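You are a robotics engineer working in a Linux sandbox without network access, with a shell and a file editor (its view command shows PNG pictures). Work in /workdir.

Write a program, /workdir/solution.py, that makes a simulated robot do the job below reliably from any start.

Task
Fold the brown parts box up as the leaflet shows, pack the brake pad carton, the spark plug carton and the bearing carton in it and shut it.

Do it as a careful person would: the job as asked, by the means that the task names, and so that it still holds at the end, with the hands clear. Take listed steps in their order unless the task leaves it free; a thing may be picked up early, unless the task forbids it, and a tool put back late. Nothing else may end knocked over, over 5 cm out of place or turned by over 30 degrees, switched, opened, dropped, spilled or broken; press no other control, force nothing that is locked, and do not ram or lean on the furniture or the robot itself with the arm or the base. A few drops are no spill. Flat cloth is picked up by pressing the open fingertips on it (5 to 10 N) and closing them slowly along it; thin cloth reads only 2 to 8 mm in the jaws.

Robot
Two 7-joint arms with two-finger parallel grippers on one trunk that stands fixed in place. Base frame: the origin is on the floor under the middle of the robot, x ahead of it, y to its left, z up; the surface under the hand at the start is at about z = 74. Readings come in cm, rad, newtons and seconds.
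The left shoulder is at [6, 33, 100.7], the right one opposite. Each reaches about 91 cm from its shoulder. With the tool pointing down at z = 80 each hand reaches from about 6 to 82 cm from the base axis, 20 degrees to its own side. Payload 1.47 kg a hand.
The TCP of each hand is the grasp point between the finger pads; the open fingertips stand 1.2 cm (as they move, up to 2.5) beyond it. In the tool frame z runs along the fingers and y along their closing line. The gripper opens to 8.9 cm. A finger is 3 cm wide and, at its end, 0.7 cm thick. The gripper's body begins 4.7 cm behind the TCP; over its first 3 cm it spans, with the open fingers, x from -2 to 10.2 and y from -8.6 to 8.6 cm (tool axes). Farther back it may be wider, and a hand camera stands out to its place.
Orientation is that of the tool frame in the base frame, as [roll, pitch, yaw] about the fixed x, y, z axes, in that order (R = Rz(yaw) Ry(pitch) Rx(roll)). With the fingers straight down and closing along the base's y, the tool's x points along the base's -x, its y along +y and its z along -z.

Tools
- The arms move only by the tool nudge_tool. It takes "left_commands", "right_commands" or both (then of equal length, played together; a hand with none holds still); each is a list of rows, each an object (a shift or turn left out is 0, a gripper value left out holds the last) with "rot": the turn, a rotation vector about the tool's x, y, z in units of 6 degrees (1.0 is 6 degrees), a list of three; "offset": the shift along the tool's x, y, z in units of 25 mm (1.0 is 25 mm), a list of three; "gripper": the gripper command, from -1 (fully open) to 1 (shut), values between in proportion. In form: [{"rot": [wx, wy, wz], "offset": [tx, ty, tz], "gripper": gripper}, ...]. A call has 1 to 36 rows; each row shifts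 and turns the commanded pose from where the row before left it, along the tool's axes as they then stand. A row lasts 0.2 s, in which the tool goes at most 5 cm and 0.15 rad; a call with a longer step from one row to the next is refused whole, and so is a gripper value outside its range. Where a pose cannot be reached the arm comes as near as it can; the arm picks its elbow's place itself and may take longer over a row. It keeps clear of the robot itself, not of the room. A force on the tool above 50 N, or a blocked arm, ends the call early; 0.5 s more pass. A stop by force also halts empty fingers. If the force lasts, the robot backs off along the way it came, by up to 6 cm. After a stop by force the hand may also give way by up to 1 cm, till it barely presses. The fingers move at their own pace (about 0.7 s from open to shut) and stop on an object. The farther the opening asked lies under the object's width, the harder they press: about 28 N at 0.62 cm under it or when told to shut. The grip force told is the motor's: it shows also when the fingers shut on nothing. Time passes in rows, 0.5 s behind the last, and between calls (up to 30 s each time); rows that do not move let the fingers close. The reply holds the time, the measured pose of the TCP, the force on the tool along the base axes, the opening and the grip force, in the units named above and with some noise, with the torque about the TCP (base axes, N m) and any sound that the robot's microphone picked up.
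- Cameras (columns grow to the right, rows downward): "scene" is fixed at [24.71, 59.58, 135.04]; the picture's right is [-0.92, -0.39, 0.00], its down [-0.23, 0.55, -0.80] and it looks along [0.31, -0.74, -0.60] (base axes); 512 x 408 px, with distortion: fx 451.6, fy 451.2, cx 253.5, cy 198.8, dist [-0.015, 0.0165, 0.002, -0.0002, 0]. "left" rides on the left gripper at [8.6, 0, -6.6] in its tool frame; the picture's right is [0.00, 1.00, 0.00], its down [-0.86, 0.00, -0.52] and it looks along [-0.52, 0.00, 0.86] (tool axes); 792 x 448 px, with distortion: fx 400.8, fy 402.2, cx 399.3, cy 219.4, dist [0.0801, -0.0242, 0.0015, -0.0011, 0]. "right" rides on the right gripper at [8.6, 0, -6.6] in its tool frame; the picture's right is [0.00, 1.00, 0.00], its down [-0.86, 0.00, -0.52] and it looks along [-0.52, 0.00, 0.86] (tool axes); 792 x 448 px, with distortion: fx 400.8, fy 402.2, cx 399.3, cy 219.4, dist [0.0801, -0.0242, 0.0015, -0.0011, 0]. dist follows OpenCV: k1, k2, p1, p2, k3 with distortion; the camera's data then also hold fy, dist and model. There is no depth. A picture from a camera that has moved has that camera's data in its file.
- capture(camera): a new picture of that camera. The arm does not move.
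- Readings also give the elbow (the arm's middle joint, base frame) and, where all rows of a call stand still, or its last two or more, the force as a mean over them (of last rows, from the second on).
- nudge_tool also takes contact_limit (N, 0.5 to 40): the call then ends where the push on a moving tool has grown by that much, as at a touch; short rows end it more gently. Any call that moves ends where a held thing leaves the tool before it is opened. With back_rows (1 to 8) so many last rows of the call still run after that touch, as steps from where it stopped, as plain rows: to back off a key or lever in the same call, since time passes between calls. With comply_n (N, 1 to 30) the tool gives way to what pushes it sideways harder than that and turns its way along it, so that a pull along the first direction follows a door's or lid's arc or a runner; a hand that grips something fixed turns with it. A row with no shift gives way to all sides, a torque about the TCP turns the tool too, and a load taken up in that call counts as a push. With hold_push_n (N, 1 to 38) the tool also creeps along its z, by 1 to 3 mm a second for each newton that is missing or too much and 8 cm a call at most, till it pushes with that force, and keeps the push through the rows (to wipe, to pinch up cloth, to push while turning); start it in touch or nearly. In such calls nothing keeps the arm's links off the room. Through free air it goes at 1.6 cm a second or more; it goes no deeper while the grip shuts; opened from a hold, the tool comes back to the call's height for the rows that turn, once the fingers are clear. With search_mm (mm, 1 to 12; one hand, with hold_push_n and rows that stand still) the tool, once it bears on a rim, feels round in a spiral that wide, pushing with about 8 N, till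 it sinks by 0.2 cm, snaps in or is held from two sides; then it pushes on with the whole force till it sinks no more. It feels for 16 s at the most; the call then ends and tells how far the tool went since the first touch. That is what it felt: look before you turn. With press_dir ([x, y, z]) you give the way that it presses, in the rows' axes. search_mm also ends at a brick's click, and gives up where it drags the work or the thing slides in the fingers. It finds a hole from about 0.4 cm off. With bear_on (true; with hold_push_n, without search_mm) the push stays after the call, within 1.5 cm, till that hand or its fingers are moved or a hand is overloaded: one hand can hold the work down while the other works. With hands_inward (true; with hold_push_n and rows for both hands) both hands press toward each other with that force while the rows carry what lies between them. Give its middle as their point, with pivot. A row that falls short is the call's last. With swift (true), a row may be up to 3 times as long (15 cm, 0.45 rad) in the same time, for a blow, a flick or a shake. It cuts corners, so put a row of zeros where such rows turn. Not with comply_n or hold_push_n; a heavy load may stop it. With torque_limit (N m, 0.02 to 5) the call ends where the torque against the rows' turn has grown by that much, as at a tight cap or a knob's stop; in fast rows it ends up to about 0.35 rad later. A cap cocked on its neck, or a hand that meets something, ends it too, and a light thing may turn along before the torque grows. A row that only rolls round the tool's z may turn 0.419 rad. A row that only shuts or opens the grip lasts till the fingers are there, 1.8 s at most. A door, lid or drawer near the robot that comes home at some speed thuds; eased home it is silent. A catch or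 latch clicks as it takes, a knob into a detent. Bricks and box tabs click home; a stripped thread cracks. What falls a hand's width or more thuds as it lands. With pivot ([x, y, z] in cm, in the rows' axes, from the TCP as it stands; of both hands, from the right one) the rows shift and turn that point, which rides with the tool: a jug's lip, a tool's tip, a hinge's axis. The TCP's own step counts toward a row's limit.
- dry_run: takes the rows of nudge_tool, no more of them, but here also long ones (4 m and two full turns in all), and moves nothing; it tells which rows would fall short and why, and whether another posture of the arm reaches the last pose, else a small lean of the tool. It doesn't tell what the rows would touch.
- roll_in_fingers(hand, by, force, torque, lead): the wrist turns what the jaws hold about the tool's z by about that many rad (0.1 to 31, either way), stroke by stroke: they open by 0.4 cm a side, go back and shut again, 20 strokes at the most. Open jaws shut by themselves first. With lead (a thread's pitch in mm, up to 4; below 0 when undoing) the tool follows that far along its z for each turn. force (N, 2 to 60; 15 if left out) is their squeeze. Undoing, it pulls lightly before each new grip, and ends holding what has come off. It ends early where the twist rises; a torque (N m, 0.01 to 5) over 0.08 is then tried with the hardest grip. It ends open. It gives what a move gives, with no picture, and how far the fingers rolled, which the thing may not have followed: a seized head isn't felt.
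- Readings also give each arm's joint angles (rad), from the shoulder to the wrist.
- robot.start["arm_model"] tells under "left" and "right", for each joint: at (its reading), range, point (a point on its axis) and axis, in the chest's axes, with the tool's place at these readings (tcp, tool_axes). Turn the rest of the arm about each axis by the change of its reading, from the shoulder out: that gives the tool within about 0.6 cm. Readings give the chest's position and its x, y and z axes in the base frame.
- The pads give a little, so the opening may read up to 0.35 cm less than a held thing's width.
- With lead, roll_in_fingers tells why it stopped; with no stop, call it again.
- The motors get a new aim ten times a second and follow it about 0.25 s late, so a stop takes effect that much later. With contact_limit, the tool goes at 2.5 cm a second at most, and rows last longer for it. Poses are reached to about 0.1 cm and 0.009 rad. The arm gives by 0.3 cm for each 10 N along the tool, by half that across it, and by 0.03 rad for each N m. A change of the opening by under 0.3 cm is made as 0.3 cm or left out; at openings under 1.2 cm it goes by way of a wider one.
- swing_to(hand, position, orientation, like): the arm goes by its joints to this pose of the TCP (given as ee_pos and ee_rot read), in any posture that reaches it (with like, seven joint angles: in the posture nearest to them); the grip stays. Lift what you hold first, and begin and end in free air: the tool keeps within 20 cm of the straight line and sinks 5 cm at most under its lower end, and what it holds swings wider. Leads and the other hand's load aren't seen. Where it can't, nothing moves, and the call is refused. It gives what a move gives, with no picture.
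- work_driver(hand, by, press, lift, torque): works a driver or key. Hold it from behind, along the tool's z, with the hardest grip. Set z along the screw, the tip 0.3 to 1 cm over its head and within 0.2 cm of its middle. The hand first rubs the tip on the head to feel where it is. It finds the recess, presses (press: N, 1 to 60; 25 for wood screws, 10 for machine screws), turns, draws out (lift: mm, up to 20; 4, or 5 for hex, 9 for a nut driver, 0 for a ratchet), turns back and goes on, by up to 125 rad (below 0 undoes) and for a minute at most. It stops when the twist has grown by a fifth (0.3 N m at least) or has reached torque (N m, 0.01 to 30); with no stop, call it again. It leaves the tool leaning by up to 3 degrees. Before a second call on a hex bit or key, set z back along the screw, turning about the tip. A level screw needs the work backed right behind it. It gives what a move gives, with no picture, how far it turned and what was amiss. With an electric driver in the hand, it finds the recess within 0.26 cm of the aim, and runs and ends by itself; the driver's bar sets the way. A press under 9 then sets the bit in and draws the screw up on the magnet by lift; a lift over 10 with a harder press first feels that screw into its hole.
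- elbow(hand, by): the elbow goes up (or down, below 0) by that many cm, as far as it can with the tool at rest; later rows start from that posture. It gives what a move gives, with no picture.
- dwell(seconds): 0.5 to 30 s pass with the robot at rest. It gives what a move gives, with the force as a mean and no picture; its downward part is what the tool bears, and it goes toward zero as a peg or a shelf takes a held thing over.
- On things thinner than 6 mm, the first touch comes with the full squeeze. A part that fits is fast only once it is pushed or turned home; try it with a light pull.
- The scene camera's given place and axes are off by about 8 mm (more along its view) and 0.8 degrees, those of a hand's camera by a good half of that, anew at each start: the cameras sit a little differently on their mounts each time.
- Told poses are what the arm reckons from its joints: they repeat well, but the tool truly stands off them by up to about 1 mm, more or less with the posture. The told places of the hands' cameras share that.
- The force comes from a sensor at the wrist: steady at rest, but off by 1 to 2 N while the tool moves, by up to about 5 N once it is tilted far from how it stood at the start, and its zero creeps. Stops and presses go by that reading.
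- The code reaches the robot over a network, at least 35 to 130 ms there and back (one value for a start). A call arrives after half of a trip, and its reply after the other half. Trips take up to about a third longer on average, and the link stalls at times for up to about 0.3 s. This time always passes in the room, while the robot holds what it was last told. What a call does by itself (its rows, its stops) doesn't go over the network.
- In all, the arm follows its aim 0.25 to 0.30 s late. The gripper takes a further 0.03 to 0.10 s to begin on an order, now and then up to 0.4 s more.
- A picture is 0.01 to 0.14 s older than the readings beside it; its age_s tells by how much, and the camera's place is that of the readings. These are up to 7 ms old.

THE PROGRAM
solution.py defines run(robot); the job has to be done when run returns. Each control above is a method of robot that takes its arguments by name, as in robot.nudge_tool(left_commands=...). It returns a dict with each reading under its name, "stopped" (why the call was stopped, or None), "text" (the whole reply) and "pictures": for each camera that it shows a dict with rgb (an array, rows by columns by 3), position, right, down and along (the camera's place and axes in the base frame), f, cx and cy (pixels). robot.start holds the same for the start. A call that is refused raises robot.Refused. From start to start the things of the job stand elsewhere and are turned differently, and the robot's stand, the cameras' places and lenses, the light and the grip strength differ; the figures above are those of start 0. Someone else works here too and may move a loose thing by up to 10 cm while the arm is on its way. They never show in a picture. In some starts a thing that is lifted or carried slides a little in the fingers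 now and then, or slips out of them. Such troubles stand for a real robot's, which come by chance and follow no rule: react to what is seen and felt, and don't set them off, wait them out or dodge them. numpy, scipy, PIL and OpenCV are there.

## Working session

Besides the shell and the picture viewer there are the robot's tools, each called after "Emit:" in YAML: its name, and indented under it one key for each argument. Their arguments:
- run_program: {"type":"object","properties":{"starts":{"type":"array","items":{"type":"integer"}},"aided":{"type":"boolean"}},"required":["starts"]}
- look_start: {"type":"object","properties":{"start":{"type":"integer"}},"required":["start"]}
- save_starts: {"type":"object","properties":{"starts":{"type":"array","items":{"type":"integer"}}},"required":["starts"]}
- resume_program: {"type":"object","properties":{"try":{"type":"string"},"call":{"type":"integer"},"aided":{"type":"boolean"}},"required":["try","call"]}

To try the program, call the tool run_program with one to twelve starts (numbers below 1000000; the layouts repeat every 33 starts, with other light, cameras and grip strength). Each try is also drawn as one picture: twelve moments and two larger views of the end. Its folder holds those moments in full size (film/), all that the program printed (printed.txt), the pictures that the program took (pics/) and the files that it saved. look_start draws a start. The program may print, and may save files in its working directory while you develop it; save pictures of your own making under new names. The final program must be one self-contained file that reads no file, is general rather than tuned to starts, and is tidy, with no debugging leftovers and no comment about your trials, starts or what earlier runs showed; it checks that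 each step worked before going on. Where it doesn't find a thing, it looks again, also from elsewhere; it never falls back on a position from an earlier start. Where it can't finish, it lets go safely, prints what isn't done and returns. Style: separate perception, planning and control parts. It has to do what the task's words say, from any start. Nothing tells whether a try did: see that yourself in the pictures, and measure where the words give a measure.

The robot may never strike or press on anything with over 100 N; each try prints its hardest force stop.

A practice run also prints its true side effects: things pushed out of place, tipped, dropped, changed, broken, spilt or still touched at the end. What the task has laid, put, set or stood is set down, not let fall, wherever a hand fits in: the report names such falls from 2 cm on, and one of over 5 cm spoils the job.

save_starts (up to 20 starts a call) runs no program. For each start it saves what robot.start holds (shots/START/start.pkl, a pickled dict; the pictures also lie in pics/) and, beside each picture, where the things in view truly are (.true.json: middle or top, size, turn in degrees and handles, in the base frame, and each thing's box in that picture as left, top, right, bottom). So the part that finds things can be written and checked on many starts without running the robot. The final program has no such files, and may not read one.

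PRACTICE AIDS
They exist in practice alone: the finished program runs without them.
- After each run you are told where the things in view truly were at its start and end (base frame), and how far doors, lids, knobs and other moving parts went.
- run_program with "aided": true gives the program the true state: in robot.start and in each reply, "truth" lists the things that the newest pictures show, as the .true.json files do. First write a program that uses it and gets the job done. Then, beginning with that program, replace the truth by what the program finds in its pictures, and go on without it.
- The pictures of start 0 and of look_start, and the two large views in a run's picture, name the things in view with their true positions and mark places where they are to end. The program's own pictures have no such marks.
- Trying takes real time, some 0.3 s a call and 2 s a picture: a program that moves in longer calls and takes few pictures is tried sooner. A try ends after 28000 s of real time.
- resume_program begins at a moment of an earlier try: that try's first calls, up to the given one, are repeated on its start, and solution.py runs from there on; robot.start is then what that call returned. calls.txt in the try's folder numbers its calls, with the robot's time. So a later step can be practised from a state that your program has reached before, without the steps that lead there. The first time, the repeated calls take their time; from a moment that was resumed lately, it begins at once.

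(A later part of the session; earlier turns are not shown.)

```bash
cd /workdir; cat src/b_perception.py; cat dev/spy2.py; cat dev/sum.py
```

```text
# ======================================================================================
# Perception
# ======================================================================================

# A state also holds how each hand camera sits off its told place: three shifts, three turns.
MOUNT = {hand: ['%s camera %d' % (NAME[hand], k) for k in range(6)] for hand in HANDS}
PALE = vec(0.8, -1.3, 1.0)      # mix of the log colours in which card is paler than wood


class View:
    """A picture from a hand camera, with the parts of it that the hands do not hide."""

    def __init__(self, hand, picture, hand_poses):
        self.hand, self.picture = hand, picture
        self.colour = np.log(cv2.GaussianBlur(picture['rgb'].astype(np.float32), (0, 0), 0.7) + 8)
        self.clear = np.zeros(self.colour.shape[:2], np.uint8)
        self.clear[3:-3, 3:-3] = 1
        told = dict.fromkeys(MOUNT[hand], 0.0)
        for other, pose in hand_poses.items():
            for corners in hand_parts(pose.opening, with_body=other != hand):
                hull = cv2.convexHull(np.int32(self.project(pose.position + corners @ pose.axes.T, told)))
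                cv2.fillConvexPoly(self.clear, hull, 0)

    def camera(self, state):
        mount = vec(*(state[key] for key in MOUNT[self.hand]))
        axes = np.column_stack([self.picture[key] for key in ('right', 'down', 'along')])
        return self.picture['position'] + axes @ mount[:3], axes @ cv2.Rodrigues(np.radians(mount[3:]))[0]

    def project(self, points, state):
        position, axes = self.camera(state)
        x, y, depth = np.moveaxis((points - position) @ axes, -1, 0)
        x, y = x / np.maximum(depth, 0.5), y / np.maximum(depth, 0.5)
        k1, k2, p1, p2, k3 = self.picture['dist']
        r2 = np.minimum(x * x + y * y, 1.6)
        radial = 1 + r2 * (k1 + r2 * (k2 + r2 * k3))
        u = x * (radial + 2 * p1 * np.clip(y, -1, 1) + 2 * p2 * np.clip(x, -1.2, 1.2)) + p2 * r2
        v = y * (radial + 2 * p2 * np.clip(x, -1.2, 1.2) + 2 * p1 * np.clip(y, -1, 1)) + p1 * r2
        return np.stack([self.picture['f'] * u + self.picture['cx'], self.picture['fy'] * v + self.picture['cy']], -1)

    def read(self, image, pixels):
        """The image's values at the nearest pixels."""
        columns, rows = np.moveaxis(np.rint(pixels).astype(int), -1, 0)
        return image[rows.clip(0, image.shape[0] - 1), columns.clip(0, image.shape[1] - 1)]

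    def shows(self, pixels):
        return self.read(self.clear, pixels) > 0


def hand_parts(opening, with_body):
    """Corners of the boxes that enclose the fingers and the body, in the tool frame."""
    tip = between_tips(opening)[2] + 0.3
    parts = [[(x, side * (opening / 2 + y), z) for x in (-1.8, 1.8)
              for y, z in ((-0.3, tip), (1.1, tip), (-0.8, -4.7), (4.2, -4.7))] for side in (-1, 1)]
    if with_body:
        parts.append([(x, y, z) for x in (-4, 5) for y in (-5, 5) for z in (-4.7, -30)])
    return np.array(parts, float)


# ---- The box's edges ----

class Edges:
    """Short pieces of the panels' outlines, on the inner and on the outer face of the card."""

    def __init__(self):
        self.names = list(PANELS)
        self.hulls = [ConvexHull(panel.outline).equations for panel in PANELS.values()]
        pieces = [(index, [(*a, z), (*b, z)], outward, z > 0, self.crease_at(name, (a + b) / 2, outward))
                  for index, (name, panel) in enumerate(PANELS.items())
                  for a, b, outward in self.cut_up(panel.outline) for z in (CARD, 0)]
        self.panel, self.ends, self.outward, self.inner, self.crease = map(np.array, zip(*pieces))

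    @staticmethod
    def cut_up(outline):
        sense = np.sign(cv2.contourArea(np.float32(outline), oriented=True))
        for a, b in zip(outline, np.roll(outline, -1, axis=0)):
            length = np.linalg.norm(b - a)
            if length > 0.8:
                stops = np.linspace(a + 0.15 * unit(b - a), b - 0.15 * unit(b - a), int(length / 2) + 2)
                yield from ((p, q, sense * np.cross(vec(*unit(b - a), 0), EZ)) for p, q in zip(stops, stops[1:]))

    def within(self, index, points):
        return (points @ self.hulls[index][:, :2].T + self.hulls[index][:, 2] < 0).all(-1)

    def crease_at(self, name, point, outward):
        """The panel that turns about this piece of outline; -1 where the card is cut."""
        for index, (other, panel) in enumerate(PANELS.items()):
            if other != name and self.within(index, point + 0.05 * outward[:2]):
                if panel.parent == name or {name, other} == {'floor', 'back wall'}:
                    return index
                if PANELS[name].parent == other:
                    return self.names.index(name)
        return -1

    def place(self, state, pieces):
        axes, origins = (part[self.panel[pieces]] for part in placements(state))
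        return np.einsum('nij,nkj->nki', axes, self.ends[pieces]) + origins[:, None]

    def exposed(self, camera, state, panels):
        """The pieces of these panels that no card hides from the camera, their directions off
        their panels, and which of them bound an inner face that is turned up to the light."""
        axes, origins = placements(state)
        folded = vec(*(abs(state[name]) for name in self.names))[self.crease] > 30
        wanted = np.array([name in panels for name in self.names])[self.panel]
        pieces = np.flatnonzero(wanted & ((self.crease < 0) | folded))
        ends = self.place(state, pieces)
        up = axes[self.panel[pieces], 2, 2] > 0.7
        hidden = up & ~self.inner[pieces] & (ends[:, 0, 2] < TABLE_Z + 0.5)
        for index in range(len(self.names)):
            points, eye = (ends - origins[index]) @ axes[index], (camera - origins[index]) @ axes[index]
            for z in (0.03, CARD - 0.03):
                share = (z - points[..., 2]) / (eye[2] - points[..., 2] + 1e-9)
                hits = (points + share[..., None] * (eye - points))[..., :2]
                hidden |= ((share > 0) & (share < 1) & self.within(index, hits)).any(1)
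        pieces = pieces[~hidden]
        outward = np.einsum('nij,nj->ni', axes[self.panel[pieces]], self.outward[pieces])
        return pieces, outward, up[~hidden] & self.inner[pieces] & (self.crease[pieces] < 0)


EDGES = Edges()


class Probe:
    """The steps in colour that a view shows across the expected edges, within some pixels."""

    def __init__(self, view, state, panels, reach):
        pieces, outward, lit = EDGES.exposed(view.camera(state)[0], state, panels)
        places = EDGES.place(state, pieces)
        ends = view.project(places, state)
        along = ends[:, 1] - ends[:, 0]
        length = np.linalg.norm(along, axis=1)
        normals = along[:, ::-1] * (1, -1) / np.maximum(length, 1)[:, None]
        off = view.project(places[:, 0] + 0.3 * outward, state) - ends[:, 0]
        normals[(off * normals).sum(1) < 0] *= -1
        shown = view.shows(ends).all(1) & (length > 6)
        self.view, self.pieces, self.normals, self.middles = view, pieces[shown], normals[shown], ends[shown].mean(1)
        self.lengths = length[shown]
        self.shift, self.strength = self.steps(ends[shown], lit[shown], np.arange(-reach - 2, reach + 3))

    def steps(self, ends, lit, shifts):
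        line = ends[:, :1] + np.linspace(0, 1, 9)[:, None] * (ends[:, 1:] - ends[:, :1])
        grid = np.float32(line[:, :, None] + shifts[:, None] * self.normals[:, None, None])
        rows = grid.reshape(-1, len(shifts), 2)
        samples = cv2.remap(self.view.colour, rows, None, cv2.INTER_LINEAR) if len(rows) else np.zeros(0)
        profile = samples.reshape(-1, 9, len(shifts), 3).mean(1)
        step = (profile[:, :-2] - profile[:, 2:]) / 2
        size = np.sqrt((step ** 2).mean(2)) * (~lit[:, None] | (step @ PALE + step.mean(2) > 0))
        before, middle, after = size[:, :-2], size[:, 1:-1], size[:, 2:]
        peak = (middle > before) & (middle >= after) & self.view.shows(grid[:, 4, 2:-2])
        fraction = (after - before) / np.maximum(2 * (2 * middle - before - after), 1e-6)
        return shifts[2:-2] + fraction * peak, peak * middle ** 2 / (middle ** 2 + 0.04 ** 2)

    def offsets(self, state):
        """How far the edges of another state lie off the probed ones, in pixels."""
        middles = self.view.project(EDGES.place(state, self.pieces), state).mean(1)
        return ((middles - self.middles) * self.normals).sum(1)

    def pull(self, offsets, blur):
        """The step that each edge is drawn to, and how much that counts."""
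        weights = self.strength ** 2 * np.exp(-0.5 * ((self.shift - offsets[:, None]) / blur) ** 2)
        total = weights.sum(1) + 1e-9
        return (weights * self.shift).sum(1) / total, total / (total + 0.15)

    def seen(self, blur):
        """How clearly each edge shows where it is expected, from 0 to 1."""
        return (self.strength * np.exp(-0.5 * (self.shift / blur) ** 2)).max(1, initial=0)

    def shares(self, blur):
        """Edges that fall on one line of the picture, as of a panel seen edge on, count as one."""
        apart = self.middles[None] - self.middles[:, None]
        across = np.einsum('ijk,ik->ij', apart, self.normals)
        along = np.sqrt(np.maximum((apart ** 2).sum(2) - across ** 2, 0))
        overlap = np.maximum(1 - along / self.lengths, 0) * (self.normals @ self.normals.T) ** 8
        return 1 / (overlap * np.exp(-0.5 * (across / (blur + 1.5)) ** 2)).sum(1)


def support(views, state, panels=PANELS, blur=2):
    """The share of the expected edges that are seen, of those along or those across the
    picture, whichever is less. Few edges count for little."""
    probes = [Probe(view, state, panels, 2 * blur + 2) for view in views]
    weights = np.concatenate([probe.normals ** 2 * probe.shares(blur)[:, None] for probe in probes])
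    return (np.concatenate([probe.seen(blur) for probe in probes]) @ weights / (weights.sum(0) + 3)).min()


def evidence(views, state, panels, blur=3):
    """The edges that are seen count for the state, those that are missing against it."""
    probes = [Probe(view, state, panels, 2 * blur + 2) for view in views]
    return sum((probe.seen(blur) - 0.37) @ probe.shares(blur) for probe in probes)


def align(views, state, spread, panels=PANELS, blurs=(6, 3.5, 2, 1.2)):
    """Adjusts the entries of the state that have a spread till its edges lie on those seen."""
    keys, scale = list(spread), vec(*spread.values())
    state, moved = dict(state), np.zeros(len(keys))
    for blur in blurs:
        probes = [Probe(view, state, panels, int(2.5 * blur) + 3) for view in views]
        slopes = np.column_stack([np.concatenate([probe.offsets({**state, key: state[key] + 0.01}) for probe in probes])
                                  for key in keys]) / 0.01 * scale
        bounds = np.cumsum([len(probe.pieces) for probe in probes])[:-1]
        change = np.zeros(len(keys))
        for _ in range(8):
            pulls = [probe.pull(offsets, blur) for probe, offsets in zip(probes, np.split(slopes @ change, bounds))]
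            target, weight = (np.concatenate(part) for part in zip(*pulls))
            weighted = slopes.T * weight / (2 * blur) ** 2
            change = np.linalg.solve(weighted @ slopes + np.eye(len(keys)), weighted @ target - moved)
        moved += change
        state.update({key: state[key] + step for key, step in zip(keys, change * scale)})
    return state


# ---- Finding and following the box ----

PLACE = {'x': 1.0, 'y': 1.0, 'yaw': 3.0}
PLAIN, DOUBTFUL = 0.50, 0.40      # support above which a fit is sure, and below which it is refused


def search_box(views, state, panels, reach, swing, count=6):
    """The likeliest places of the box within a reach and a swing of the state's."""
    shifts, turns = np.arange(-reach, reach + 0.1, 0.8), np.arange(-swing, swing + 0.1, 2.5)
    grid = np.stack(np.meshgrid(shifts, shifts, [0], indexing='ij'), -1).reshape(-1, 1, 3)
    score = np.zeros((len(turns), len(grid)))
    centre = frame_of(state).origin
    for view in views:
        pale, bright = (cv2.GaussianBlur(view.colour @ mix, (0, 0), 3) for mix in (PALE, np.ones(3) / 3))
        pieces, outward, lit = EDGES.exposed(view.camera(state)[0], state, panels)
        middles = EDGES.place(state, pieces).mean(1) - centre
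        for k, angle in enumerate(turns):
            inside, outside = (view.project(centre + grid + (middles + side * outward) @ turn(EZ, angle).T, state)
                               for side in (-0.8, 0.8))
            paler, brighter = (view.read(image, inside) - view.read(image, outside) for image in (pale, bright))
            step = np.where(lit, paler.clip(-0.15, 0.15), 0.3 * abs(brighter).clip(0, 0.6) - 0.06)
            score[k] += (step * (view.shows(inside) & view.shows(outside))).sum(1)
    found = []
    for _ in range(count):
        k, place = np.unravel_index(score.argmax(), score.shape)
        x, y, _ = centre + grid[place, 0]
        found.append({**state, 'x': x, 'y': y, 'yaw': state['yaw'] + turns[k]})
        score[np.ix_(abs(turns - turns[k]) < 6, np.linalg.norm(grid - grid[place], axis=2)[:, 0] < 2)] = -np.inf
    return found


def calibrate(views, state):
    """Fits the flat blank and the cameras' mounts together, from views that differ in azimuth."""
    spread = {**PLACE, **dict.fromkeys(MOUNT[LEFT] + MOUNT[RIGHT], 0.45)}
    return align(views, state, spread, blurs=(8, 6, 4, 3, 2, 1.2, 1.2))


def find_blank(views):
    state = {'x': 53.0, 'y': 0.0, 'yaw': 0.0, **dict.fromkeys([*PANELS, *MOUNT[LEFT], *MOUNT[RIGHT]], 0.0)}
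    fits = [calibrate(views, guess) for guess in search_box(views, state, PANELS, 24, 60, count=4)]
    return max(fits, key=lambda fit: support(views, fit))


def angles_between(ranges):
    """Guesses that cover the ranges of some creases, the panels' far ends a little apart."""
    panels = carried_by(ranges)
    sweeps = (sweep(low, high, np.degrees(0.55 / radius(name, panels))) for name, (low, high) in ranges.items())
    return [dict(zip(ranges, angles)) for angles in product(*sweeps)]


def best_guess(views, state, guesses, panels, spread):
    """Refines the guesses that the edges of the panels speak most for, and takes the best."""
    tried = sorted(({**state, **guess} for guess in guesses), key=lambda guess: -evidence(views, guess, panels))
    fits = [align(views, guess, spread, panels, (3.5, 2, 1.2)) for guess in tried[:5]]
    return max(fits, key=lambda fit: evidence(views, fit, panels))


def track_box(views, state, loose=()):
    """Follows the box from its last state; None if the views do not bear the result out.

    Each entry of loose lists guesses for creases that may have moved together."""
    groups = [set().union(*guesses) for guesses in loose]
    firm = set(PANELS) - carried_by(*groups)
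    fit = align(views, state, PLACE, firm)
    if firm and support(views, fit, firm) < PLAIN:
        others = [align(views, guess, PLACE, firm) for guess in search_box(views, state, firm, 16, 40)]
        fit = max([fit] + others, key=lambda other: support(views, other, firm))
    for k, (group, guesses) in enumerate(zip(groups, loose)):
        panels = carried_by(group) - carried_by(*groups[k + 1:])
        fit = best_guess(views, fit, guesses, panels, {**dict.fromkeys(group, 4.0), **({} if firm else PLACE)})
    fit = align(views, fit, PLACE, blurs=(2, 1.2))
    return fit if support(views, fit) > DOUBTFUL else None


def find_table_edge(views, state):
    """The x at which the grey floor gives way to the wood; None if no such step shows."""
    xs, ys = np.arange(18, 58, 0.2), np.arange(-40, 40, 1.0)
    grid = np.stack(np.meshgrid(xs, ys, [TABLE_Z], indexing='ij'), -1)[:, :, 0]
    total, count = np.zeros(len(xs) - 4), np.zeros(len(xs) - 4)
    for view in views:
        pixels = view.project(grid, state)
        brown = view.read(cv2.GaussianBlur(view.colour @ vec(1, 0, -1), (0, 0), 2), pixels)
        shown = view.shows(pixels[4:]) & view.shows(pixels[:-4])
        total += ((brown[4:] - brown[:-4]).clip(-0.4, 0.4) * shown).sum(1)
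        count += shown.sum(1)
    step = total / (count + 10)
    return xs[2:-2][step > 0.85 * step.max()].mean() if step.max() > 0.12 else None


# ---- Cartons ----

Sighting = namedtuple('Sighting', 'frame misfit')
FLAT_ON_ITS_FACE = 0.12      # the misfit of a carton that is seen whole and lies as expected
BEARINGS = np.array([(cos(a), sin(a)) for a in range(0, 360, 15)])


def outlines(view, carton):
    """The convex outlines of the patches that have the carton's colour, the largest first."""
    patches = cv2.morphologyEx(np.uint8(view.colour @ carton.tint > 1), cv2.MORPH_OPEN, np.ones((3, 3)))
    patches = cv2.morphologyEx(patches, cv2.MORPH_CLOSE, np.ones((11, 11)))
    hulls = [cv2.convexHull(c) for c in cv2.findContours(patches, cv2.RETR_EXTERNAL, cv2.CHAIN_APPROX_SIMPLE)[0]]
    return [hull[:, 0] for hull in sorted(hulls, key=cv2.contourArea, reverse=True)[:3] if cv2.contourArea(hull) > 250]


def extents(pixels):
    return (pixels @ BEARINGS.T).max(0)


def fit_carton(view, state, carton, outline, floor):
    """Places the carton so that the outline lies within its own and covers its top; its
    sides may be hidden or in the dark."""
    camera, axes = view.camera(state)
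    ray = axes @ vec(*(outline.mean(0) - (view.picture['cx'], view.picture['cy'])), view.picture['f'])
    middle = camera + ray * (TABLE_Z + floor + carton.height - camera[2]) / min(ray[2], -1)
    pixel = (middle - camera) @ axes[:, 2] / view.picture['f']
    seen = extents(outline)

    def misfits(place):
        corners = view.project(Frame(*place).world(carton_corners(carton) + floor * EZ), state)
        whole, top = extents(corners) - seen, extents(corners[4:]) - seen
        return pixel * np.concatenate([np.minimum(whole, 0.15 * whole), np.maximum(top, 0)])

    best = min((least_squares(misfits, (*middle[:2], yaw), x_scale=(1, 1, 15)) for yaw in (0, 45, 90, 135)),
               key=lambda fit: fit.cost)
    return Sighting(Frame(*best.x), np.sqrt(2 * best.cost / len(BEARINGS)))


def sight_carton(views, state, carton, table_edge, floor=0.0):
    """The best sighting of the carton on the table, or None."""
    sightings = [fit_carton(view, state, carton, outline, floor) for view in views for outline in outlines(view, carton)]
    return min((s for s in sightings if table_edge < s.frame.x < table_edge + 50 and abs(s.frame.y) < 60 and s.misfit < 2),
               key=lambda s: s.misfit, default=None)


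def near_end(outline):
    """How far an outline reaches up the picture, where a held carton's near end lies."""
    return extents(outline)[BEARINGS[:, 1] < -0.4]


def held_end(view, carton):
    found = outlines(view, carton)
    return near_end(found[0] if found else np.zeros((1, 2)))


def expected_end(view, state, carton, frame, floor):
    return near_end(view.project(frame.world(carton_corners(carton) + floor * EZ), state))


import json, sys, time, pickle, traceback
LOG=open('log.txt','w'); TRUTH=[]
np.set_printoptions(precision=2,suppress=True,linewidth=200)
def log(*a): LOG.write(' '.join(map(str,a))+'\n'); LOG.flush()
def short(n): return n.replace('right ','R').replace('left ','L')
def true_state(truth,prev):
    T={t['name'].replace('brown parts box','').strip().replace('lid wing','wing').replace('lid flap','flap'):t for t in truth}
    s=dict(prev)
    for n in PANELS:
        if n in T: s[n]=T[n]['now']
    if 'left side' in T or 'right side' in T or 'front wall' in T:
        z=[T[n]['pivot'][2] for n in('left side','right side','front wall') if n in T][0]
        if z>74.8: s['floor']=T['back wall']['now'] if 'back wall' in T else prev['floor']; s['back wall']=0.0
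        else: s['floor']=0.0
    obs=[(n,np.array(T[n]['pivot'])) for n in PANELS if n in T and 'ear' not in n and 'wing' not in n]
    def f(v):
        A,O=placements({**s,'x':v[0],'y':v[1],'yaw':v[2]}); r=[]
        for n,p in obs:
            k=list(PANELS).index(n); r+=list((A[k]@vec(*PANELS[n].hinge,CREASE_Z)+O[k]-p)[:2])
        return np.r_[r,1e-3*(v-v0)]
    b=T.get('',None); v0=vec(b['centre'][0],b['centre'][1],wrap(b['yaw']+90)) if b and b['tilt']<5 else vec(prev['x'],prev['y'],prev['yaw'])
    s['x'],s['y'],s['yaw']=least_squares(f,v0).x
    return s,T
class Spy:
    def __init__(s,robot): s.r=robot; s.start=robot.start; s.Refused=robot.Refused; s.n=0; s.job=None; s.last=robot.start; s.true={'x':50,'y':0,'yaw':0,**dict.fromkeys(PANELS,0.)}; s.T={}; s.things={}
    def stack(s):
        f=sys._getframe(2); names=[]
        while f:
            n=f.f_code.co_name
            if n not in('run','move','insist','go','view','dev','wrapped') and not n.startswith(('<','_')) and f.f_globals is globals(): names.append(n)
            f=f.f_back
        return names
    def nudge_tool(s,**kw):
        r=s.r.nudge_tool(**kw); s.n+=1; s.last=r
        h='left' if 'left_commands' in kw else 'right'
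        extra=[l[:90] for l in r['text'].split('\n') if not l.startswith(('t:','left_','right_','chest','left joints','right joints','stops so far'))]
        p=np.array(r[h+'_ee_pos']); b=s.job.box if s.job and s.job.state else TABLE
        log(' ',s.n,r['t'],h[0],'<'.join(s.stack()[:3]),b.local(p),'F',np.round(np.array(r[h+'_ft_force'])@b.axes,1),'op',r[h+'_opening'],r[h+'_grasp_force'],'q',np.degrees(r[h+'_joint angles']).round().astype(int),extra or '')
        return r
    def capture(s,camera):
        r=s.r.capture(camera=camera); s.n+=1
        if r.get('truth'): s.true,s.T=true_state(r['truth'],s.true); s.things.update(s.T)
        TRUTH.append(dict(n=s.n,camera=camera,truth=r.get('truth'),tag='<'.join(s.stack()),state=s.job and s.job.state and {k:float(v) for k,v in s.job.state.items()},pose={h:[s.last[h+'_ee_pos'],s.last[h+'_ee_rot'],s.last[h+'_opening']] for h in ('left','right')})); json.dump(TRUTH,open('truth.json','w'))
        return r
    def report(s,what,st,views,names=()):
        if st is None: return log('LOOK',s.n,what,'LOST',str({short(k):round(v) for k,v in s.true.items() if abs(v)>.6}).replace("'",''))
        ang={short(k):(round(st[k]),round(s.true[k])) for k in PANELS if (k in s.T or k=='floor') and (k in names or abs(st[k]-s.true[k])>12) or k in names}
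        log('LOOK',s.n,'#%d'%(len(TRUTH)-1),what,vec(st['x'],st['y'],st['yaw']),'err',vec(*[st[k]-s.true[k] for k in PLACE]) if s.T else '','sup %.2f'%support(views,st),str(ang).replace("'",''))
def instrument(S):
    G=globals(); tb,sc,cb,he,pr=track_box,sight_carton,calibrate,held_end,print
    def wrapped(views,state,loose=()):
        st=tb(views,state,loose); S.report(NAME[views[0].hand]+' '+S.stack()[-1],st,views,set().union(*[g[0] for g in loose])); return st
    G['track_box']=wrapped
    def wrapped(views,state,carton,edge,floor=0.):
        g=sc(views,state,carton,edge,floor); t=S.things.get(carton.name)
        log('SEE',S.n,'#%d'%(len(TRUTH)-1),carton.name,g and (vec(g.frame.x,g.frame.y,g.frame.yaw),'m%.2f'%g.misfit,t and vec(g.frame.x-t['centre'][0],g.frame.y-t['centre'][1],wrap(g.frame.yaw-t['yaw'],90))),t and t['tilt'] or ''); return g
    G['sight_carton']=wrapped
    def wrapped(views,state):
        st=cb(views,state); S.report('calibrate',st,views[-2:]); return st
    G['calibrate']=wrapped
    def wrapped(view,carton):
        e=he(view,carton); log('END',S.n,'#%d'%(len(TRUTH)-1),carton.name,e.round()); return e
    G['held_end']=wrapped
    def wrapped(*a):
        log('PRINT',*a); pr(*a)
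    G['print']=wrapped
def run(robot):
    S=Spy(robot); instrument(S); S.job=job=Job(S); t0=time.time()
    try:
        for name,step in dev(job,S): log('==',name,'%.0f'%(time.time()-t0)); step()
    except Setback as e:
        print('SETBACK',name,e); S.capture('left'); S.capture('right'); job.let_go()
    except Exception: print(traceback.format_exc())
    log('FINAL',job.table_edge,str({short(k):round(v,1) for k,v in S.true.items()}).replace("'",''))
def dev(job,S): return job.steps()
# short summary of spy logs: worst errors and anything unusual
import sys,re,glob,numpy as np
for d in sorted(sum((glob.glob('/workdir/runs/'+a+'*') for a in sys.argv[1:]),[])):
    L=open(d+'/log.txt').read().split('\n'); print('#####',d.split('/')[-1]); errs=[];sups=[];prev=None
    for l in L:
        l=re.sub(r' +',' ',l).replace('[ ','[').replace('array','')
        if l.startswith('PRINT') or 'LOST' in l: print(' ',l[:200])
        m=re.match(r'LOOK (\d+) #(\d+) (left|right) (\w+) \[.*?\] (?:err (?:\[(.*?)\])?)? ?sup ([\d.]+) (.*)',l)
        if m:
            e=np.array(m.group(5).split(),float) if m.group(5) else np.zeros(3); s=float(m.group(6)); sups.append(s)
            bad=[(n,int(a),int(b)) for n,a,b in re.findall(r'([\w ]+): \((-?\d+), (-?\d+)\)',m.group(7)) if abs(int(a)-int(b))>5 and 'flap' not in n and m.group(5) and not (m.group(4)=='lock_front' and ('ear' in n or 'side' in n))]
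            if m.group(4)!='shut': errs.append(abs(e))
            again=prev and int(m.group(1))-prev[0]<=3 and prev[1]==(m.group(3),m.group(4)) and m.group(7)!='{}' and prev[2]!='{}'
            if bad or s<0.5 or again or (m.group(4)!='shut' and (abs(e[:2]).max()>.25 or abs(e[2])>.8)): print(' ',l[:200])
            prev=(int(m.group(1)),(m.group(3),m.group(4)),m.group(7))
        if l.startswith(' ') and re.search(r'stopped|thud|short|crack',l) and not ('set_down' in l and 'changed by' in l): print(' ',re.sub(r' q \[.*?\]','',l)[:220])
    print('  worst err',np.max(errs,0),'min sup',min(sups),'clicks',sum(l.count('click') for l in L),'calls',[l for l in L if l.startswith(' ')][-1].split()[:2])
```

```bash
cd /workdir; grep -n "lock\|catch\|squeeze\|press_wall" runs/040_start34/log.txt | cut -c1-230 | sed 's/  */ /g' | head -70; ls /tmp/*.py | head -30; cat /tmp/res_dev.py | tail -8
```

```text
95:== roll the front wall over and lock it 389
97: 87 258.2 l travel<look<lock [ 4.06 14.02 21.92] F [-0.4 -0. 0.1] op 8.83 0.0 q [-116 8 143 126 -6 61 120] 
98:LOOK 88 #17 left lock_front [40.45 -0.04 -0.35] err [ 0.01 -0.08 -0.04] sup 0.61 {}
99: 89 262.2 l travel<pinch_side<lock [1.5 9.15 4.11] F [-0.5 0.2 0.1] op 4.96 0.0 q [-115 -15 149 136 15 32 23] 
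100: 90 264.4 l grip<pinch_side<lock [1.5 9.16 4.13] F [-0.5 0.3 0.3] op 0.29 18.8 q [-115 -14 149 136 15 32 23] 
101:LOOK 91 #18 right lock_front [40.39 -0.04 -0.51] err [-0.05 0.02 -0.19] sup 0.61 {}
102: 92 269.5 r travel<roll_wall_top<lock [-17.85 -8.61 4.54] F [ 0.3 -0.3 -0.2] op 6.04 0.0 q [-76 20 122 166 -31 25 65] 
103: 93 274.5 r roll_wall_top<lock<lock_front [-7.31 -9.56 7.2 ] F [-2.1 0.1 1. ] op 6.08 0.6 q [-75 37 86 162 -77 11 68] 
104: 94 276.8 r roll_wall_top<lock<lock_front [-7.08 -7.94 7.13] F [-3.1 -2. 2. ] op 6.04 0.5 q [-69 36 84 159 -76 10 72] 
105: 95 279.6 r roll_wall_top<lock<lock_front [-5. -7.93 4.42] F [-0.2 -1.7 8.9] op 6.17 2.9 q [-59 62 77 142 -45 41 47] 
106: 96 280.6 l grip<lock<lock_front [1.44 9.12 4.09] F [-0.4 -0. 0.1] op 4.0 0.1 q [-114 -14 149 137 14 32 23] 
107: 97 284.6 l travel<take_over_inner_wall<lock [-5.62 3.04 8.42] F [-0.5 -0. 0. ] op 3.6 0.0 q [-103 -4 149 139 3 37 133] 
108: 98 286.8 l take_over_inner_wall<lock<lock_front [-5.47 2.92 5.62] F [0.5 2.5 6. ] op 3.67 1.3 q [-103 -9 149 140 9 33 130] 
109: 99 288.6 r shift<lock<lock_front [-5.17 -9.51 9.08] F [0.2 0.3 0.2] op 6.0 0.0 q [-67 62 87 144 -40 49 47] 
110: 100 293.6 r travel<look<lock [ 3.9 -13.97 21.98] F [0.1 0. 0.1] op 8.88 0.1 q [-85 18 117 126 -18 64 131] 
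111:LOOK 101 #19 right lock_front [40.5 -0.03 0.42] err [-0.06 0.01 -0.15] sup 0.58 {front wall: (91, 91), wall top: (98, 98), inner wall: (13, 17), Lfront ear: (77, 90), Rfront ear: (77, 90)}
112: 102 297.6 r travel<pinch_side<lock [ 1.5 -9.14 4.05] F [0.1 0.2 0. ] op 4.99 0.1 q [-33 31 66 134 -46 42 66] 
113: 103 299.0 r grip<pinch_side<lock [ 1.48 -9.17 4.04] F [ 0.1 -1. -0.1] op 0.32 18.8 q [-33 31 66 134 -46 42 66] 
114: 104 302.2 l squeeze_inner_wall<lock<lock_front [-5.73 0.89 2.99] F [2.7 0.3 2.3] op 3.31 1.8 q [-102 -16 151 137 16 30 128] 
115: 105 303.6 l squeeze_inner_wall<lock<lock_front [-6.01 0.93 2.87] F [2.2 0.5 0.3] op 2.52 8.5 q [-102 -16 151 137 15 29 128] 
116: 106 305.0 l squeeze_inner_wall<lock<lock_front [-6.23 0.89 2.96] F [3.3 0.8 0.5] op 2.28 12.4 q [-101 -16 151 138 15 29 129] 
117: 107 306.4 l squeeze_inner_wall<lock<lock_front [-6.47 0.92 2.96] F [ 4.1 -0.4 0.2] op 1.96 15.2 q [-100 -15 151 138 15 29 129] 
118: 108 307.8 l squeeze_inner_wall<lock<lock_front [-6.74 0.88 2.95] F [4.3 0.7 1.6] op 1.44 14.0 q [-100 -15 151 138 15 29 129] 
119: 109 309.0 l squeeze_inner_wall<lock<lock_front [-6.92 0.91 3.05] F [ 2. 0.2 -0.4] op 3.52 0.9 q [-100 -15 151 138 15 30 129] 
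120: 110 310.6 l shift<squeeze_inner_wall<lock [-6.95 0.91 10.05] F [-0.1 0.1 -0.2] op 3.44 0.0 q [-94 -3 144 137 3 41 138] 
121: 111 312.0 l travel<press_wall_top<lock [-6.68 2.88 9.89] F [-0.1 0.2 0.1] op 0.0 18.5 q [-94 -1 142 139 1 40 137] 
122: 112 313.6 l press_wall_top<lock<lock_front [-6.62 3.07 7.84] F [-0.7 -0.1 0.7] op 0.0 17.8 q [-94 -4 141 140 5 36 134] 
123: 113 315.8 l press_wall_top<lock<lock_front [-6.38 2.98 7.06] F [1.8 3.4 9.8] op 0.0 16.1 q [-94 -6 141 141 6 35 133] 
124: 114 317.2 l press_wall_top<lock<lock_front [-6.68 3.06 9.95] F [-0.1 0.1 0. ] op 0.0 18.0 q [-92 0 139 140 1 40 137] 
125: 115 318.4 r grip<lock<lock_front [ 1.57 -9.12 4.07] F [-0.1 -0.3 0.1] op 4.0 0.2 q [-33 31 66 134 -45 42 66] 
128:LOOK 118 #20 right lock_front [40.64 0.05 0.08] err [ 1.08 0.01 -0.08] sup 0.70 {front wall: (51, 91), wall top: (64, 58), inner wall: (48, 51)}
130:LOOK 120 #21 right lock_front [40.62 0.04 0.08] err [-0.07 -0. -0.12] sup 0.73 {front wall: (52, 52), wall top: (61, 58), inner wall: (50, 51)}
132:LOOK 122 #22 right lock_front [40.63 0.05 0.08] err [-0.06 0. -0.14] sup 0.73 {front wall: (51, 52), wall top: (62, 58), inner wall: (50, 51)}
133:LOOK 123 #23 left lock_front [40.7 0.01 -0.03] err [ 0. -0.03 -0.25] sup 0.69 {}
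134: 124 336.1 r travel<pinch_side<lock [ 1.47 -9.14 4. ] F [ 0.3 -0.1 -0.1] op 4.99 0.1 q [-90 -23 125 135 32 36 10] 
135: 125 337.5 r grip<pinch_side<lock [ 1.46 -9.15 3.99] F [0.4 0.3 0.1] op 0.29 18.5 q [-90 -23 125 135 32 36 10] 
136:LOOK 126 #24 left lock_front [40.71 0.02 -0.29] err [-0.02 0. -0.34] sup 0.71 {}
137: 127 339.9 l travel<catch_inner_wall<lock [-8.52 3. 6.37] F [-0.4 0.3 0.2] op 8.83 0.1 q [-101 -1 152 151 -38 22 175] ['left hand out of reach, approached as far as the arm can: row 7 (row 7: joint 3, 7 at its '
139: 128 341.1 l let_go<let_go<lock_front [-8.51 2.97 6.4 ] F [-0.2 0.2 0.3] op 8.83 0.0 q [-101 -1 152 151 -38 22 175] 
141: 130 345.7 r let_go<let_go<lock_front [ 1.5 -9.15 4. ] F [ 0.4 -0.2 -0.1] op 1.8 0.0 q [-90 -23 125 135 32 36 10] 
145:LOOK 134 #25 right lock_front [40.65 0.05 -0.12] err [-0.07 0.03 -0.16] sup 0.70 {front wall: (50, 51), wall top: (63, 58), inner wall: (48, 51)}
147:LOOK 136 #26 right lock_front [40.65 0.04 -0.15] err [-0.08 0.02 -0.2 ] sup 0.71 {front wall: (51, 51), wall top: (63, 58), inner wall: (49, 51)}
149:LOOK 138 #27 right lock_front [40.66 0.04 -0.12] err [-0.06 0.03 -0.13] sup 0.72 {front wall: (50, 51), wall top: (63, 58), inner wall: (49, 51)}
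150:LOOK 139 #28 left lock_front [40.72 -0. -0.23] err [-0. -0.02 -0.24] sup 0.73 {}
151: 140 365.4 r travel<pinch_side<lock [ 1.44 -9.33 3.94] F [0.4 0. 0.3] op 4.99 0.1 q [-96 -20 131 136 27 34 14] 
152: 141 366.9 r grip<pinch_side<lock [ 1.43 -9.33 3.94] F [ 0.3 -0.1 0.1] op 0.29 19.1 q [-96 -20 131 136 27 34 14] 
153:LOOK 142 #29 left lock_front [40.74 -0.19 -0.34] err [-0.02 -0.03 -0.01] sup 0.71 {}
154: 143 369.8 l travel<catch_inner_wall<lock [-8.66 3.15 4.7 ] F [-0.3 0.2 0.1] op 8.83 0.1 q [-83 -5 134 151 -37 17 176] 
155: 144 373.0 l catch_inner_wall<lock<lock_front [-3.72 2.89 6.37] F [-3.1 0.4 -0.3] op 8.88 0.7 q [-86 -8 132 146 -31 17 166] 
156: 145 376.0 l catch_inner_wall<lock<lock_front [-6.52 2.88 6.68] F [-1.5 0.3 -0.4] op 3.79 0.1 q [-81 -3 130 149 -39 20 175] 
157: 146 378.6 l catch_inner_wall<lock<lock_front [-5.69 2.85 5.49] F [-1.6 0.1 2.2] op 3.55 0.6 q [-94 -11 141 139 13 33 127] 
158: 147 381.8 l squeeze_inner_wall<lock<lock_front [-5.87 0.91 3. ] F [-0.4 -1.1 1.4] op 3.08 1.2 q [-97 -17 147 136 18 30 125] 
159: 148 383.2 l squeeze_inner_wall<lock<lock_front [-6.14 0.91 2.95] F [-1.6 0.2 0.3] op 2.23 2.1 q [-97 -17 147 137 19 30 125] 
160: 149 384.6 l squeeze_inner_wall<lock<lock_front [-6.37 0.89 2.97] F [-0.4 0.4 0.2] op 1.88 7.2 q [-96 -17 147 137 18 30 125] 
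161: 150 386.0 l squeeze_inner_wall<lock<lock_front [-6.56 0.84 3. ] F [1. 0.4 0.5] op 1.63 11.4 q [-96 -17 146 137 18 30 126] 
162: 151 387.4 l squeeze_inner_wall<lock<lock_front [-6.9 0.89 3.01] F [ 1.8 -1.1 0. ] op 0.96 9.8 q [-96 -16 146 138 18 30 126] 
163: 152 388.6 l squeeze_inner_wall<lock<lock_front [-6.96 0.84 3.13] F [-0. 0.3 0.3] op 3.48 0.0 q [-95 -16 146 138 18 30 126] 
164: 153 390.2 l shift<squeeze_inner_wall<lock [-6.85 0.92 10.2 ] F [-0.5 0.3 0.3] op 3.48 0.1 q [-89 -4 138 136 4 41 136] 
165: 154 391.6 l travel<press_wall_top<lock [-6.73 2.89 9.97] F [-0.3 0.3 0. ] op 0.0 17.8 q [-89 -1 136 139 2 40 136] 
166: 155 393.2 l press_wall_top<lock<lock_front [-6.63 3.01 7.72] F [-0.3 0.1 0.6] op 0.0 18.1 q [-88 -5 136 140 6 36 132] 
167: 156 395.4 l press_wall_top<lock<lock_front [-6.48 2.97 7.07] F [-1.7 4.5 12.4] op 0.0 16.1 q [-93 -6 141 140 7 35 131] ['heard: click, click']
168: 157 396.8 l press_wall_top<lock<lock_front [-6.63 2.99 9.96] F [-0.4 0.3 0.3] op 0.0 17.7 q [-91 -1 138 139 1 40 136] 
169: 158 398.0 r grip<lock<lock_front [ 1.37 -9.13 3.95] F [ 0.3 0.2 -0.2] op 4.0 0.0 q [-96 -19 131 136 27 34 14] 
172:LOOK 161 #30 right lock_front [40.66 -0.13 -0.32] err [-1.17 0.02 -0.11] sup 0.55 {front wall: (91, 51), wall top: (81, 81), inner wall: (97, 98), Lfront ear: (77, 90), Rfront ear: (77, 90)}
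/tmp/a.py
/tmp/body.py
/tmp/d.py
/tmp/f.py
/tmp/k.py
/tmp/res_dev.py
/tmp/res_head.py
/tmp/s1.5.py
/tmp/s4.py
/tmp/t.py
/tmp/t1.py
/tmp/t2.py
/tmp/t3.py
/tmp/t4.py
/tmp/t5.py
/tmp/t6.py
/tmp/top.py
    restore(job); arms=job.arms; hand=-job.first
    def dry():
        for dx in (0,-2.5):
            box=Frame(job.box.x+dx,job.box.y,job.box.yaw)
            g=box.pad_at(vec(-11.8,hand,2.2),turn(EX,10*hand)@attitude(90*hand,-EX,19),-EX,OPEN)
            todo=subdivide(arms.aim[hand],route(hand,arms.aim[hand],np.degrees(arms.reading[NAME[hand]+'_joint angles'][-1]),g,11),4.)
            log('DRY',dx,S.r.dry_run(**{NAME[hand]+'_commands':[arms.row(a,b) for a,b in zip([arms.aim[hand]]+todo,todo)]})['text'][:300].replace('\n',' '))
    return [('dry',dry),('lock',job.lock_front)]
```

```bash
cd /workdir; cut -c1-260 runs/042_start34/log.txt | sed 's/  */ /g' | head -60
```

```text
== dry 0
DRY 0 every row is in reach
DRY -2.5 every row is in reach
== lock 1
LOOK 1 #0 left lock_front [40.71 0.02 -0.02] err [ 0.01 -0.03 -0.23] sup 0.69 {}
 2 334.5 r travel<pinch_side<lock [ 1.52 -9.2 3.94] F [-0. 0.2 0.1] op 4.99 0.1 q [-91 -23 126 135 32 36 10] 
 3 335.9 r grip<pinch_side<lock [ 1.52 -9.2 3.94] F [0.2 0.2 0.1] op 0.29 19.1 q [-91 -23 126 135 32 36 10] 
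LOOK 4 #1 left lock_front [40.75 -0.02 -0.45] err [-0. 0.01 -0.28] sup 0.71 {}
 5 338.6 l travel<catch_inner_wall<lock [-7.89 0.57 4.72] F [-0.2 0.3 0.4] op 8.83 0.1 q [-83 -13 140 141 -27 30 170] 
 6 340.6 l catch_inner_wall<lock<lock_front [-5.13 0.51 5.32] F [-1.3 0.2 -0.3] op 8.88 0.9 q [-82 -16 136 138 -22 29 163] ['left hand out of reach, approached as far as the arm can: row 7 (row 7: the arm would meet']
 7 343.6 l catch_inner_wall<lock<lock_front [-7.77 0.42 5.7 ] F [ 2.7 -1.3 0.2] op 4.63 15.9 q [-77 -12 134 140 -25 31 168] 
 8 347.6 l catch_inner_wall<lock<lock_front [-7.01 2.05 5.18] F [ 0.1 -12.1 7.3] op 4.32 12.5 q [-94 -10 143 141 12 31 128] 
 9 351.4 l squeeze_inner_wall<lock<lock_front [-7.41 0.75 2.24] F [-2.9 -1.1 5.9] op 4.12 15.9 q [-98 -16 149 139 18 28 126] 
 10 352.8 l squeeze_inner_wall<lock<lock_front [-7.6 0.79 2.27] F [-1.7 -0.5 5.5] op 4.08 14.9 q [-97 -16 149 139 18 28 126] 
 11 354.1 l squeeze_inner_wall<lock<lock_front [-7.8 0.8 2.35] F [-1. -0.6 5.9] op 3.96 13.6 q [-97 -16 148 139 17 28 127] 
 12 355.6 l squeeze_inner_wall<lock<lock_front [-7.89 0.81 2.33] F [ 2.4 -1.3 4.9] op 3.96 13.5 q [-96 -16 148 140 17 28 127] 
 13 357.4 l squeeze_inner_wall<lock<lock_front [-8.04 0.81 2.34] F [ 4.9 -2.2 4.4] op 4.0 13.8 q [-96 -16 148 140 17 28 128] 
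 14 359.2 l squeeze_inner_wall<lock<lock_front [-8.15 0.78 2.33] F [ 6.3 -1.9 3.9] op 4.0 12.9 q [-96 -16 148 140 17 27 128] 
 15 361.0 l squeeze_inner_wall<lock<lock_front [-8.31 0.74 2.35] F [ 7.9 -2.1 3.6] op 3.96 12.9 q [-95 -15 148 140 17 27 128] 
 16 362.8 l squeeze_inner_wall<lock<lock_front [-8.4 0.74 2.34] F [ 9. -1.2 4.8] op 4.0 13.6 q [-95 -15 148 140 17 27 129] 
 17 364.0 l squeeze_inner_wall<lock<lock_front [-8.21 0.73 2.49] F [ 1.7 -1.5 4.2] op 3.79 4.7 q [-95 -15 148 140 17 28 127] 
 18 364.9 l shift<squeeze_inner_wall<lock [-8.43 0.99 5.8 ] F [-0.3 0.6 0.6] op 3.4 0.1 q [-91 -9 142 140 10 33 133] ['stopped in row 3 (left hand): the held thing left the tool; the commanded pose is now the ']
 19 366.3 l shift<squeeze_inner_wall<lock [-6.95 1.06 10.11] F [-0.6 0.2 -0.1] op 3.4 0.0 q [-89 -3 138 137 3 41 136] 
 20 367.7 l travel<press_wall_top<lock [-6.61 2.99 9.92] F [-0.4 0.4 0.3] op 0.0 17.3 q [-89 -1 136 140 1 40 136] 
 21 369.3 l press_wall_top<lock<lock_front [-6.63 3. 7.82] F [0.5 0.6 3.8] op 0.0 17.3 q [-89 -5 136 140 6 36 132] 
 22 371.5 l press_wall_top<lock<lock_front [-6.53 2.96 7.01] F [ 0.8 3.4 11.7] op 0.0 17.6 q [-89 -7 136 140 8 35 131] 
 23 372.9 l press_wall_top<lock<lock_front [-6.71 3.02 9.91] F [-0.4 -0.1 0. ] op 0.0 16.9 q [-87 -1 134 140 1 40 136] 
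 24 374.1 r grip<lock<lock_front [ 1.59 -9.16 3.99] F [0.2 0. 0.1] op 4.0 0.1 q [-91 -23 126 135 32 36 10] 
 25 376.6 l travel<stand_by<check [ 3.92 14.04 21.99] F [-0.5 0.2 0.2] op 8.88 0.1 q [-98 11 127 125 -10 62 124] 
 26 380.8 r travel<look<check [ 3.92 -14.06 22.06] F [ 0.4 0.2 -0.1] op 8.88 0.0 q [-94 14 123 126 -13 62 127] 
LOOK 27 #2 right lock_front [40.73 0.04 -0.32] err [ 0.21 0.07 -0.15] sup 0.71 {front wall: (38, 51), wall top: (65, 57), inner wall: (49, 52)}
 28 382.9 r travel<look<check [ -1.03 -17.1 26.96] F [ 0.2 -0.2 -0.2] op 8.88 0.0 q [-101 30 136 129 -21 74 135] 
LOOK 29 #3 right lock_front [40.73 0.04 -0.34] err [-0.03 0.07 -0.16] sup 0.71 {front wall: (38, 41), wall top: (68, 57), inner wall: (50, 52)}
 30 385.8 r travel<look<check [ 8.01 -13.04 28.07] F [ 0.3 -0.2 0. ] op 8.88 0.0 q [-92 3 118 109 -3 72 118] 
LOOK 31 #4 right lock_front [40.71 0.03 -0.27] err [-0.04 0.04 -0.17] sup 0.72 {front wall: (39, 41), wall top: (65, 57), inner wall: (48, 52)}
LOOK 32 #5 left lock_front [40.76 -0.01 -0.26] err [ 0.01 0. -0.16] sup 0.73 {}
 33 391.9 r travel<pinch_side<lock [ 1.55 -9.22 3.87] F [ 0. 0. -0.1] op 4.99 0.1 q [-97 -20 131 136 27 34 14] 
 34 393.3 r grip<pinch_side<lock [ 1.55 -9.23 3.87] F [0.2 0. 0. ] op 0.29 19.1 q [-97 -20 131 136 27 34 14] 
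LOOK 35 #6 left lock_front [40.8 -0.07 -0.56] err [ 0. -0.01 -0.11] sup 0.73 {}
 36 396.1 l travel<catch_inner_wall<lock [-8.06 0.6 4.82] F [-0.3 0.1 0.2] op 8.88 0.1 q [-82 -13 140 141 -26 30 169] 
 37 398.3 l catch_inner_wall<lock<lock_front [-4.3 0.52 5.84] F [-2.4 0.2 -0.3] op 8.88 0.3 q [-82 -16 136 137 -21 30 161] ['left hand out of reach, approached as far as the arm can: row 8 (row 8: the arm would meet']
 38 401.3 l catch_inner_wall<lock<lock_front [-7.06 0.47 6.12] F [ 1.8 -0.8 0.6] op 4.6 15.8 q [-77 -12 134 139 -24 32 167] 
 39 405.3 l catch_inner_wall<lock<lock_front [-6.22 2.02 5.54] F [ 1. -12.5 4.9] op 4.37 13.1 q [-95 -10 143 139 12 32 127] 
 40 408.5 l squeeze_inner_wall<lock<lock_front [-6.14 0.73 3.31] F [ 3. 2.1 15. ] op 4.2 17.3 q [-98 -16 148 137 16 29 126] 
 41 409.9 l squeeze_inner_wall<lock<lock_front [-6.27 0.68 3.18] F [ 5.9 -0.5 11.5] op 4.2 17.3 q [-98 -16 148 138 17 29 126] 
 42 411.3 l squeeze_inner_wall<lock<lock_front [-6.45 0.68 3.09] F [ 7.4 -0.8 8.9] op 4.2 16.1 q [-97 -16 148 138 17 29 126] 
 43 412.7 l squeeze_inner_wall<lock<lock_front [-6.63 0.68 3.07] F [ 9.6 -1.2 8. ] op 4.15 19.9 q [-97 -16 147 138 17 29 127] 
 44 414.5 l squeeze_inner_wall<lock<lock_front [-6.87 0.69 3.01] F [12.2 -2.2 4.4] op 4.12 19.2 q [-96 -16 147 138 17 29 127] 
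 45 416.3 l squeeze_inner_wall<lock<lock_front [-6.95 0.7 3.02] F [13.1 -2.9 4.6] op 4.12 19.2 q [-96 -16 147 138 17 29 128] 
 46 418.1 l squeeze_inner_wall<lock<lock_front [-7. 0.7 3. ] F [14.5 -2.2 6. ] op 4.12 19.2 q [-96 -16 147 138 17 29 128] 
 47 419.9 l squeeze_inner_wall<lock<lock_front [-7.17 0.69 2.99] F [16. -3.8 4. ] op 4.12 18.7 q [-96 -16 147 139 17 28 128] 
 48 421.1 l squeeze_inner_wall<lock<lock_front [-7.13 0.74 3.03] F [ 8.4 -3.3 3.2] op 4.15 12.0 q [-96 -15 147 139 17 29 127] 
 49 423.4 l shift<squeeze_inner_wall<lock [-7.68 0.93 9.65] F [-0.3 0.5 0.2] op 3.48 0.0 q [-89 -3 139 138 3 39 137] ['stopped in row 5 (left hand): the held thing left the tool; the commanded pose is now the ']
 50 424.2 l shift<squeeze_inner_wall<lock [-6.96 1.03 10.08] F [-0.2 0.3 0.3] op 3.48 0.0 q [-89 -4 138 136 4 41 135] 
 51 425.6 l travel<press_wall_top<lock [-6.78 2.83 10.07] F [-2.5 -3.2 2.7] op 0.79 22.2 q [-89 -1 136 139 2 40 134] 
 52 427.2 l press_wall_top<lock<lock_front [-6.48 3.14 7.74] F [ 0.7 -0.9 3.5] op 0.0 16.1 q [-89 -5 136 140 5 36 133] 
 53 429.4 l press_wall_top<lock<lock_front [-6.13 2.98 7.18] F [ 1.3 -0.5 14.8] op 0.0 16.0 q [-89 -7 136 140 7 35 131] 
 54 430.6 l press_wall_top<lock<lock_front [-6.55 3.23 9.41] F [-0.2 0.1 0.3] op 0.0 18.0 q [-87 -2 133 140 1 39 136] ['stopped in row 4 (left hand): the held thing left the tool; the commanded pose is now the ']
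 55 431.4 l press_wall_top<lock<lock_front [-6.63 2.99 9.9 ] F [-0.2 0.4 0.1] op 0.0 17.7 q [-87 -1 133 139 1 40 135] 
 56 432.6 r grip<lock<lock_front [ 1.72 -8.88 4.21] F [ 0.1 0.3 -0.3] op 4.0 0.0 q [-96 -19 131 136 27 33 14] 
```

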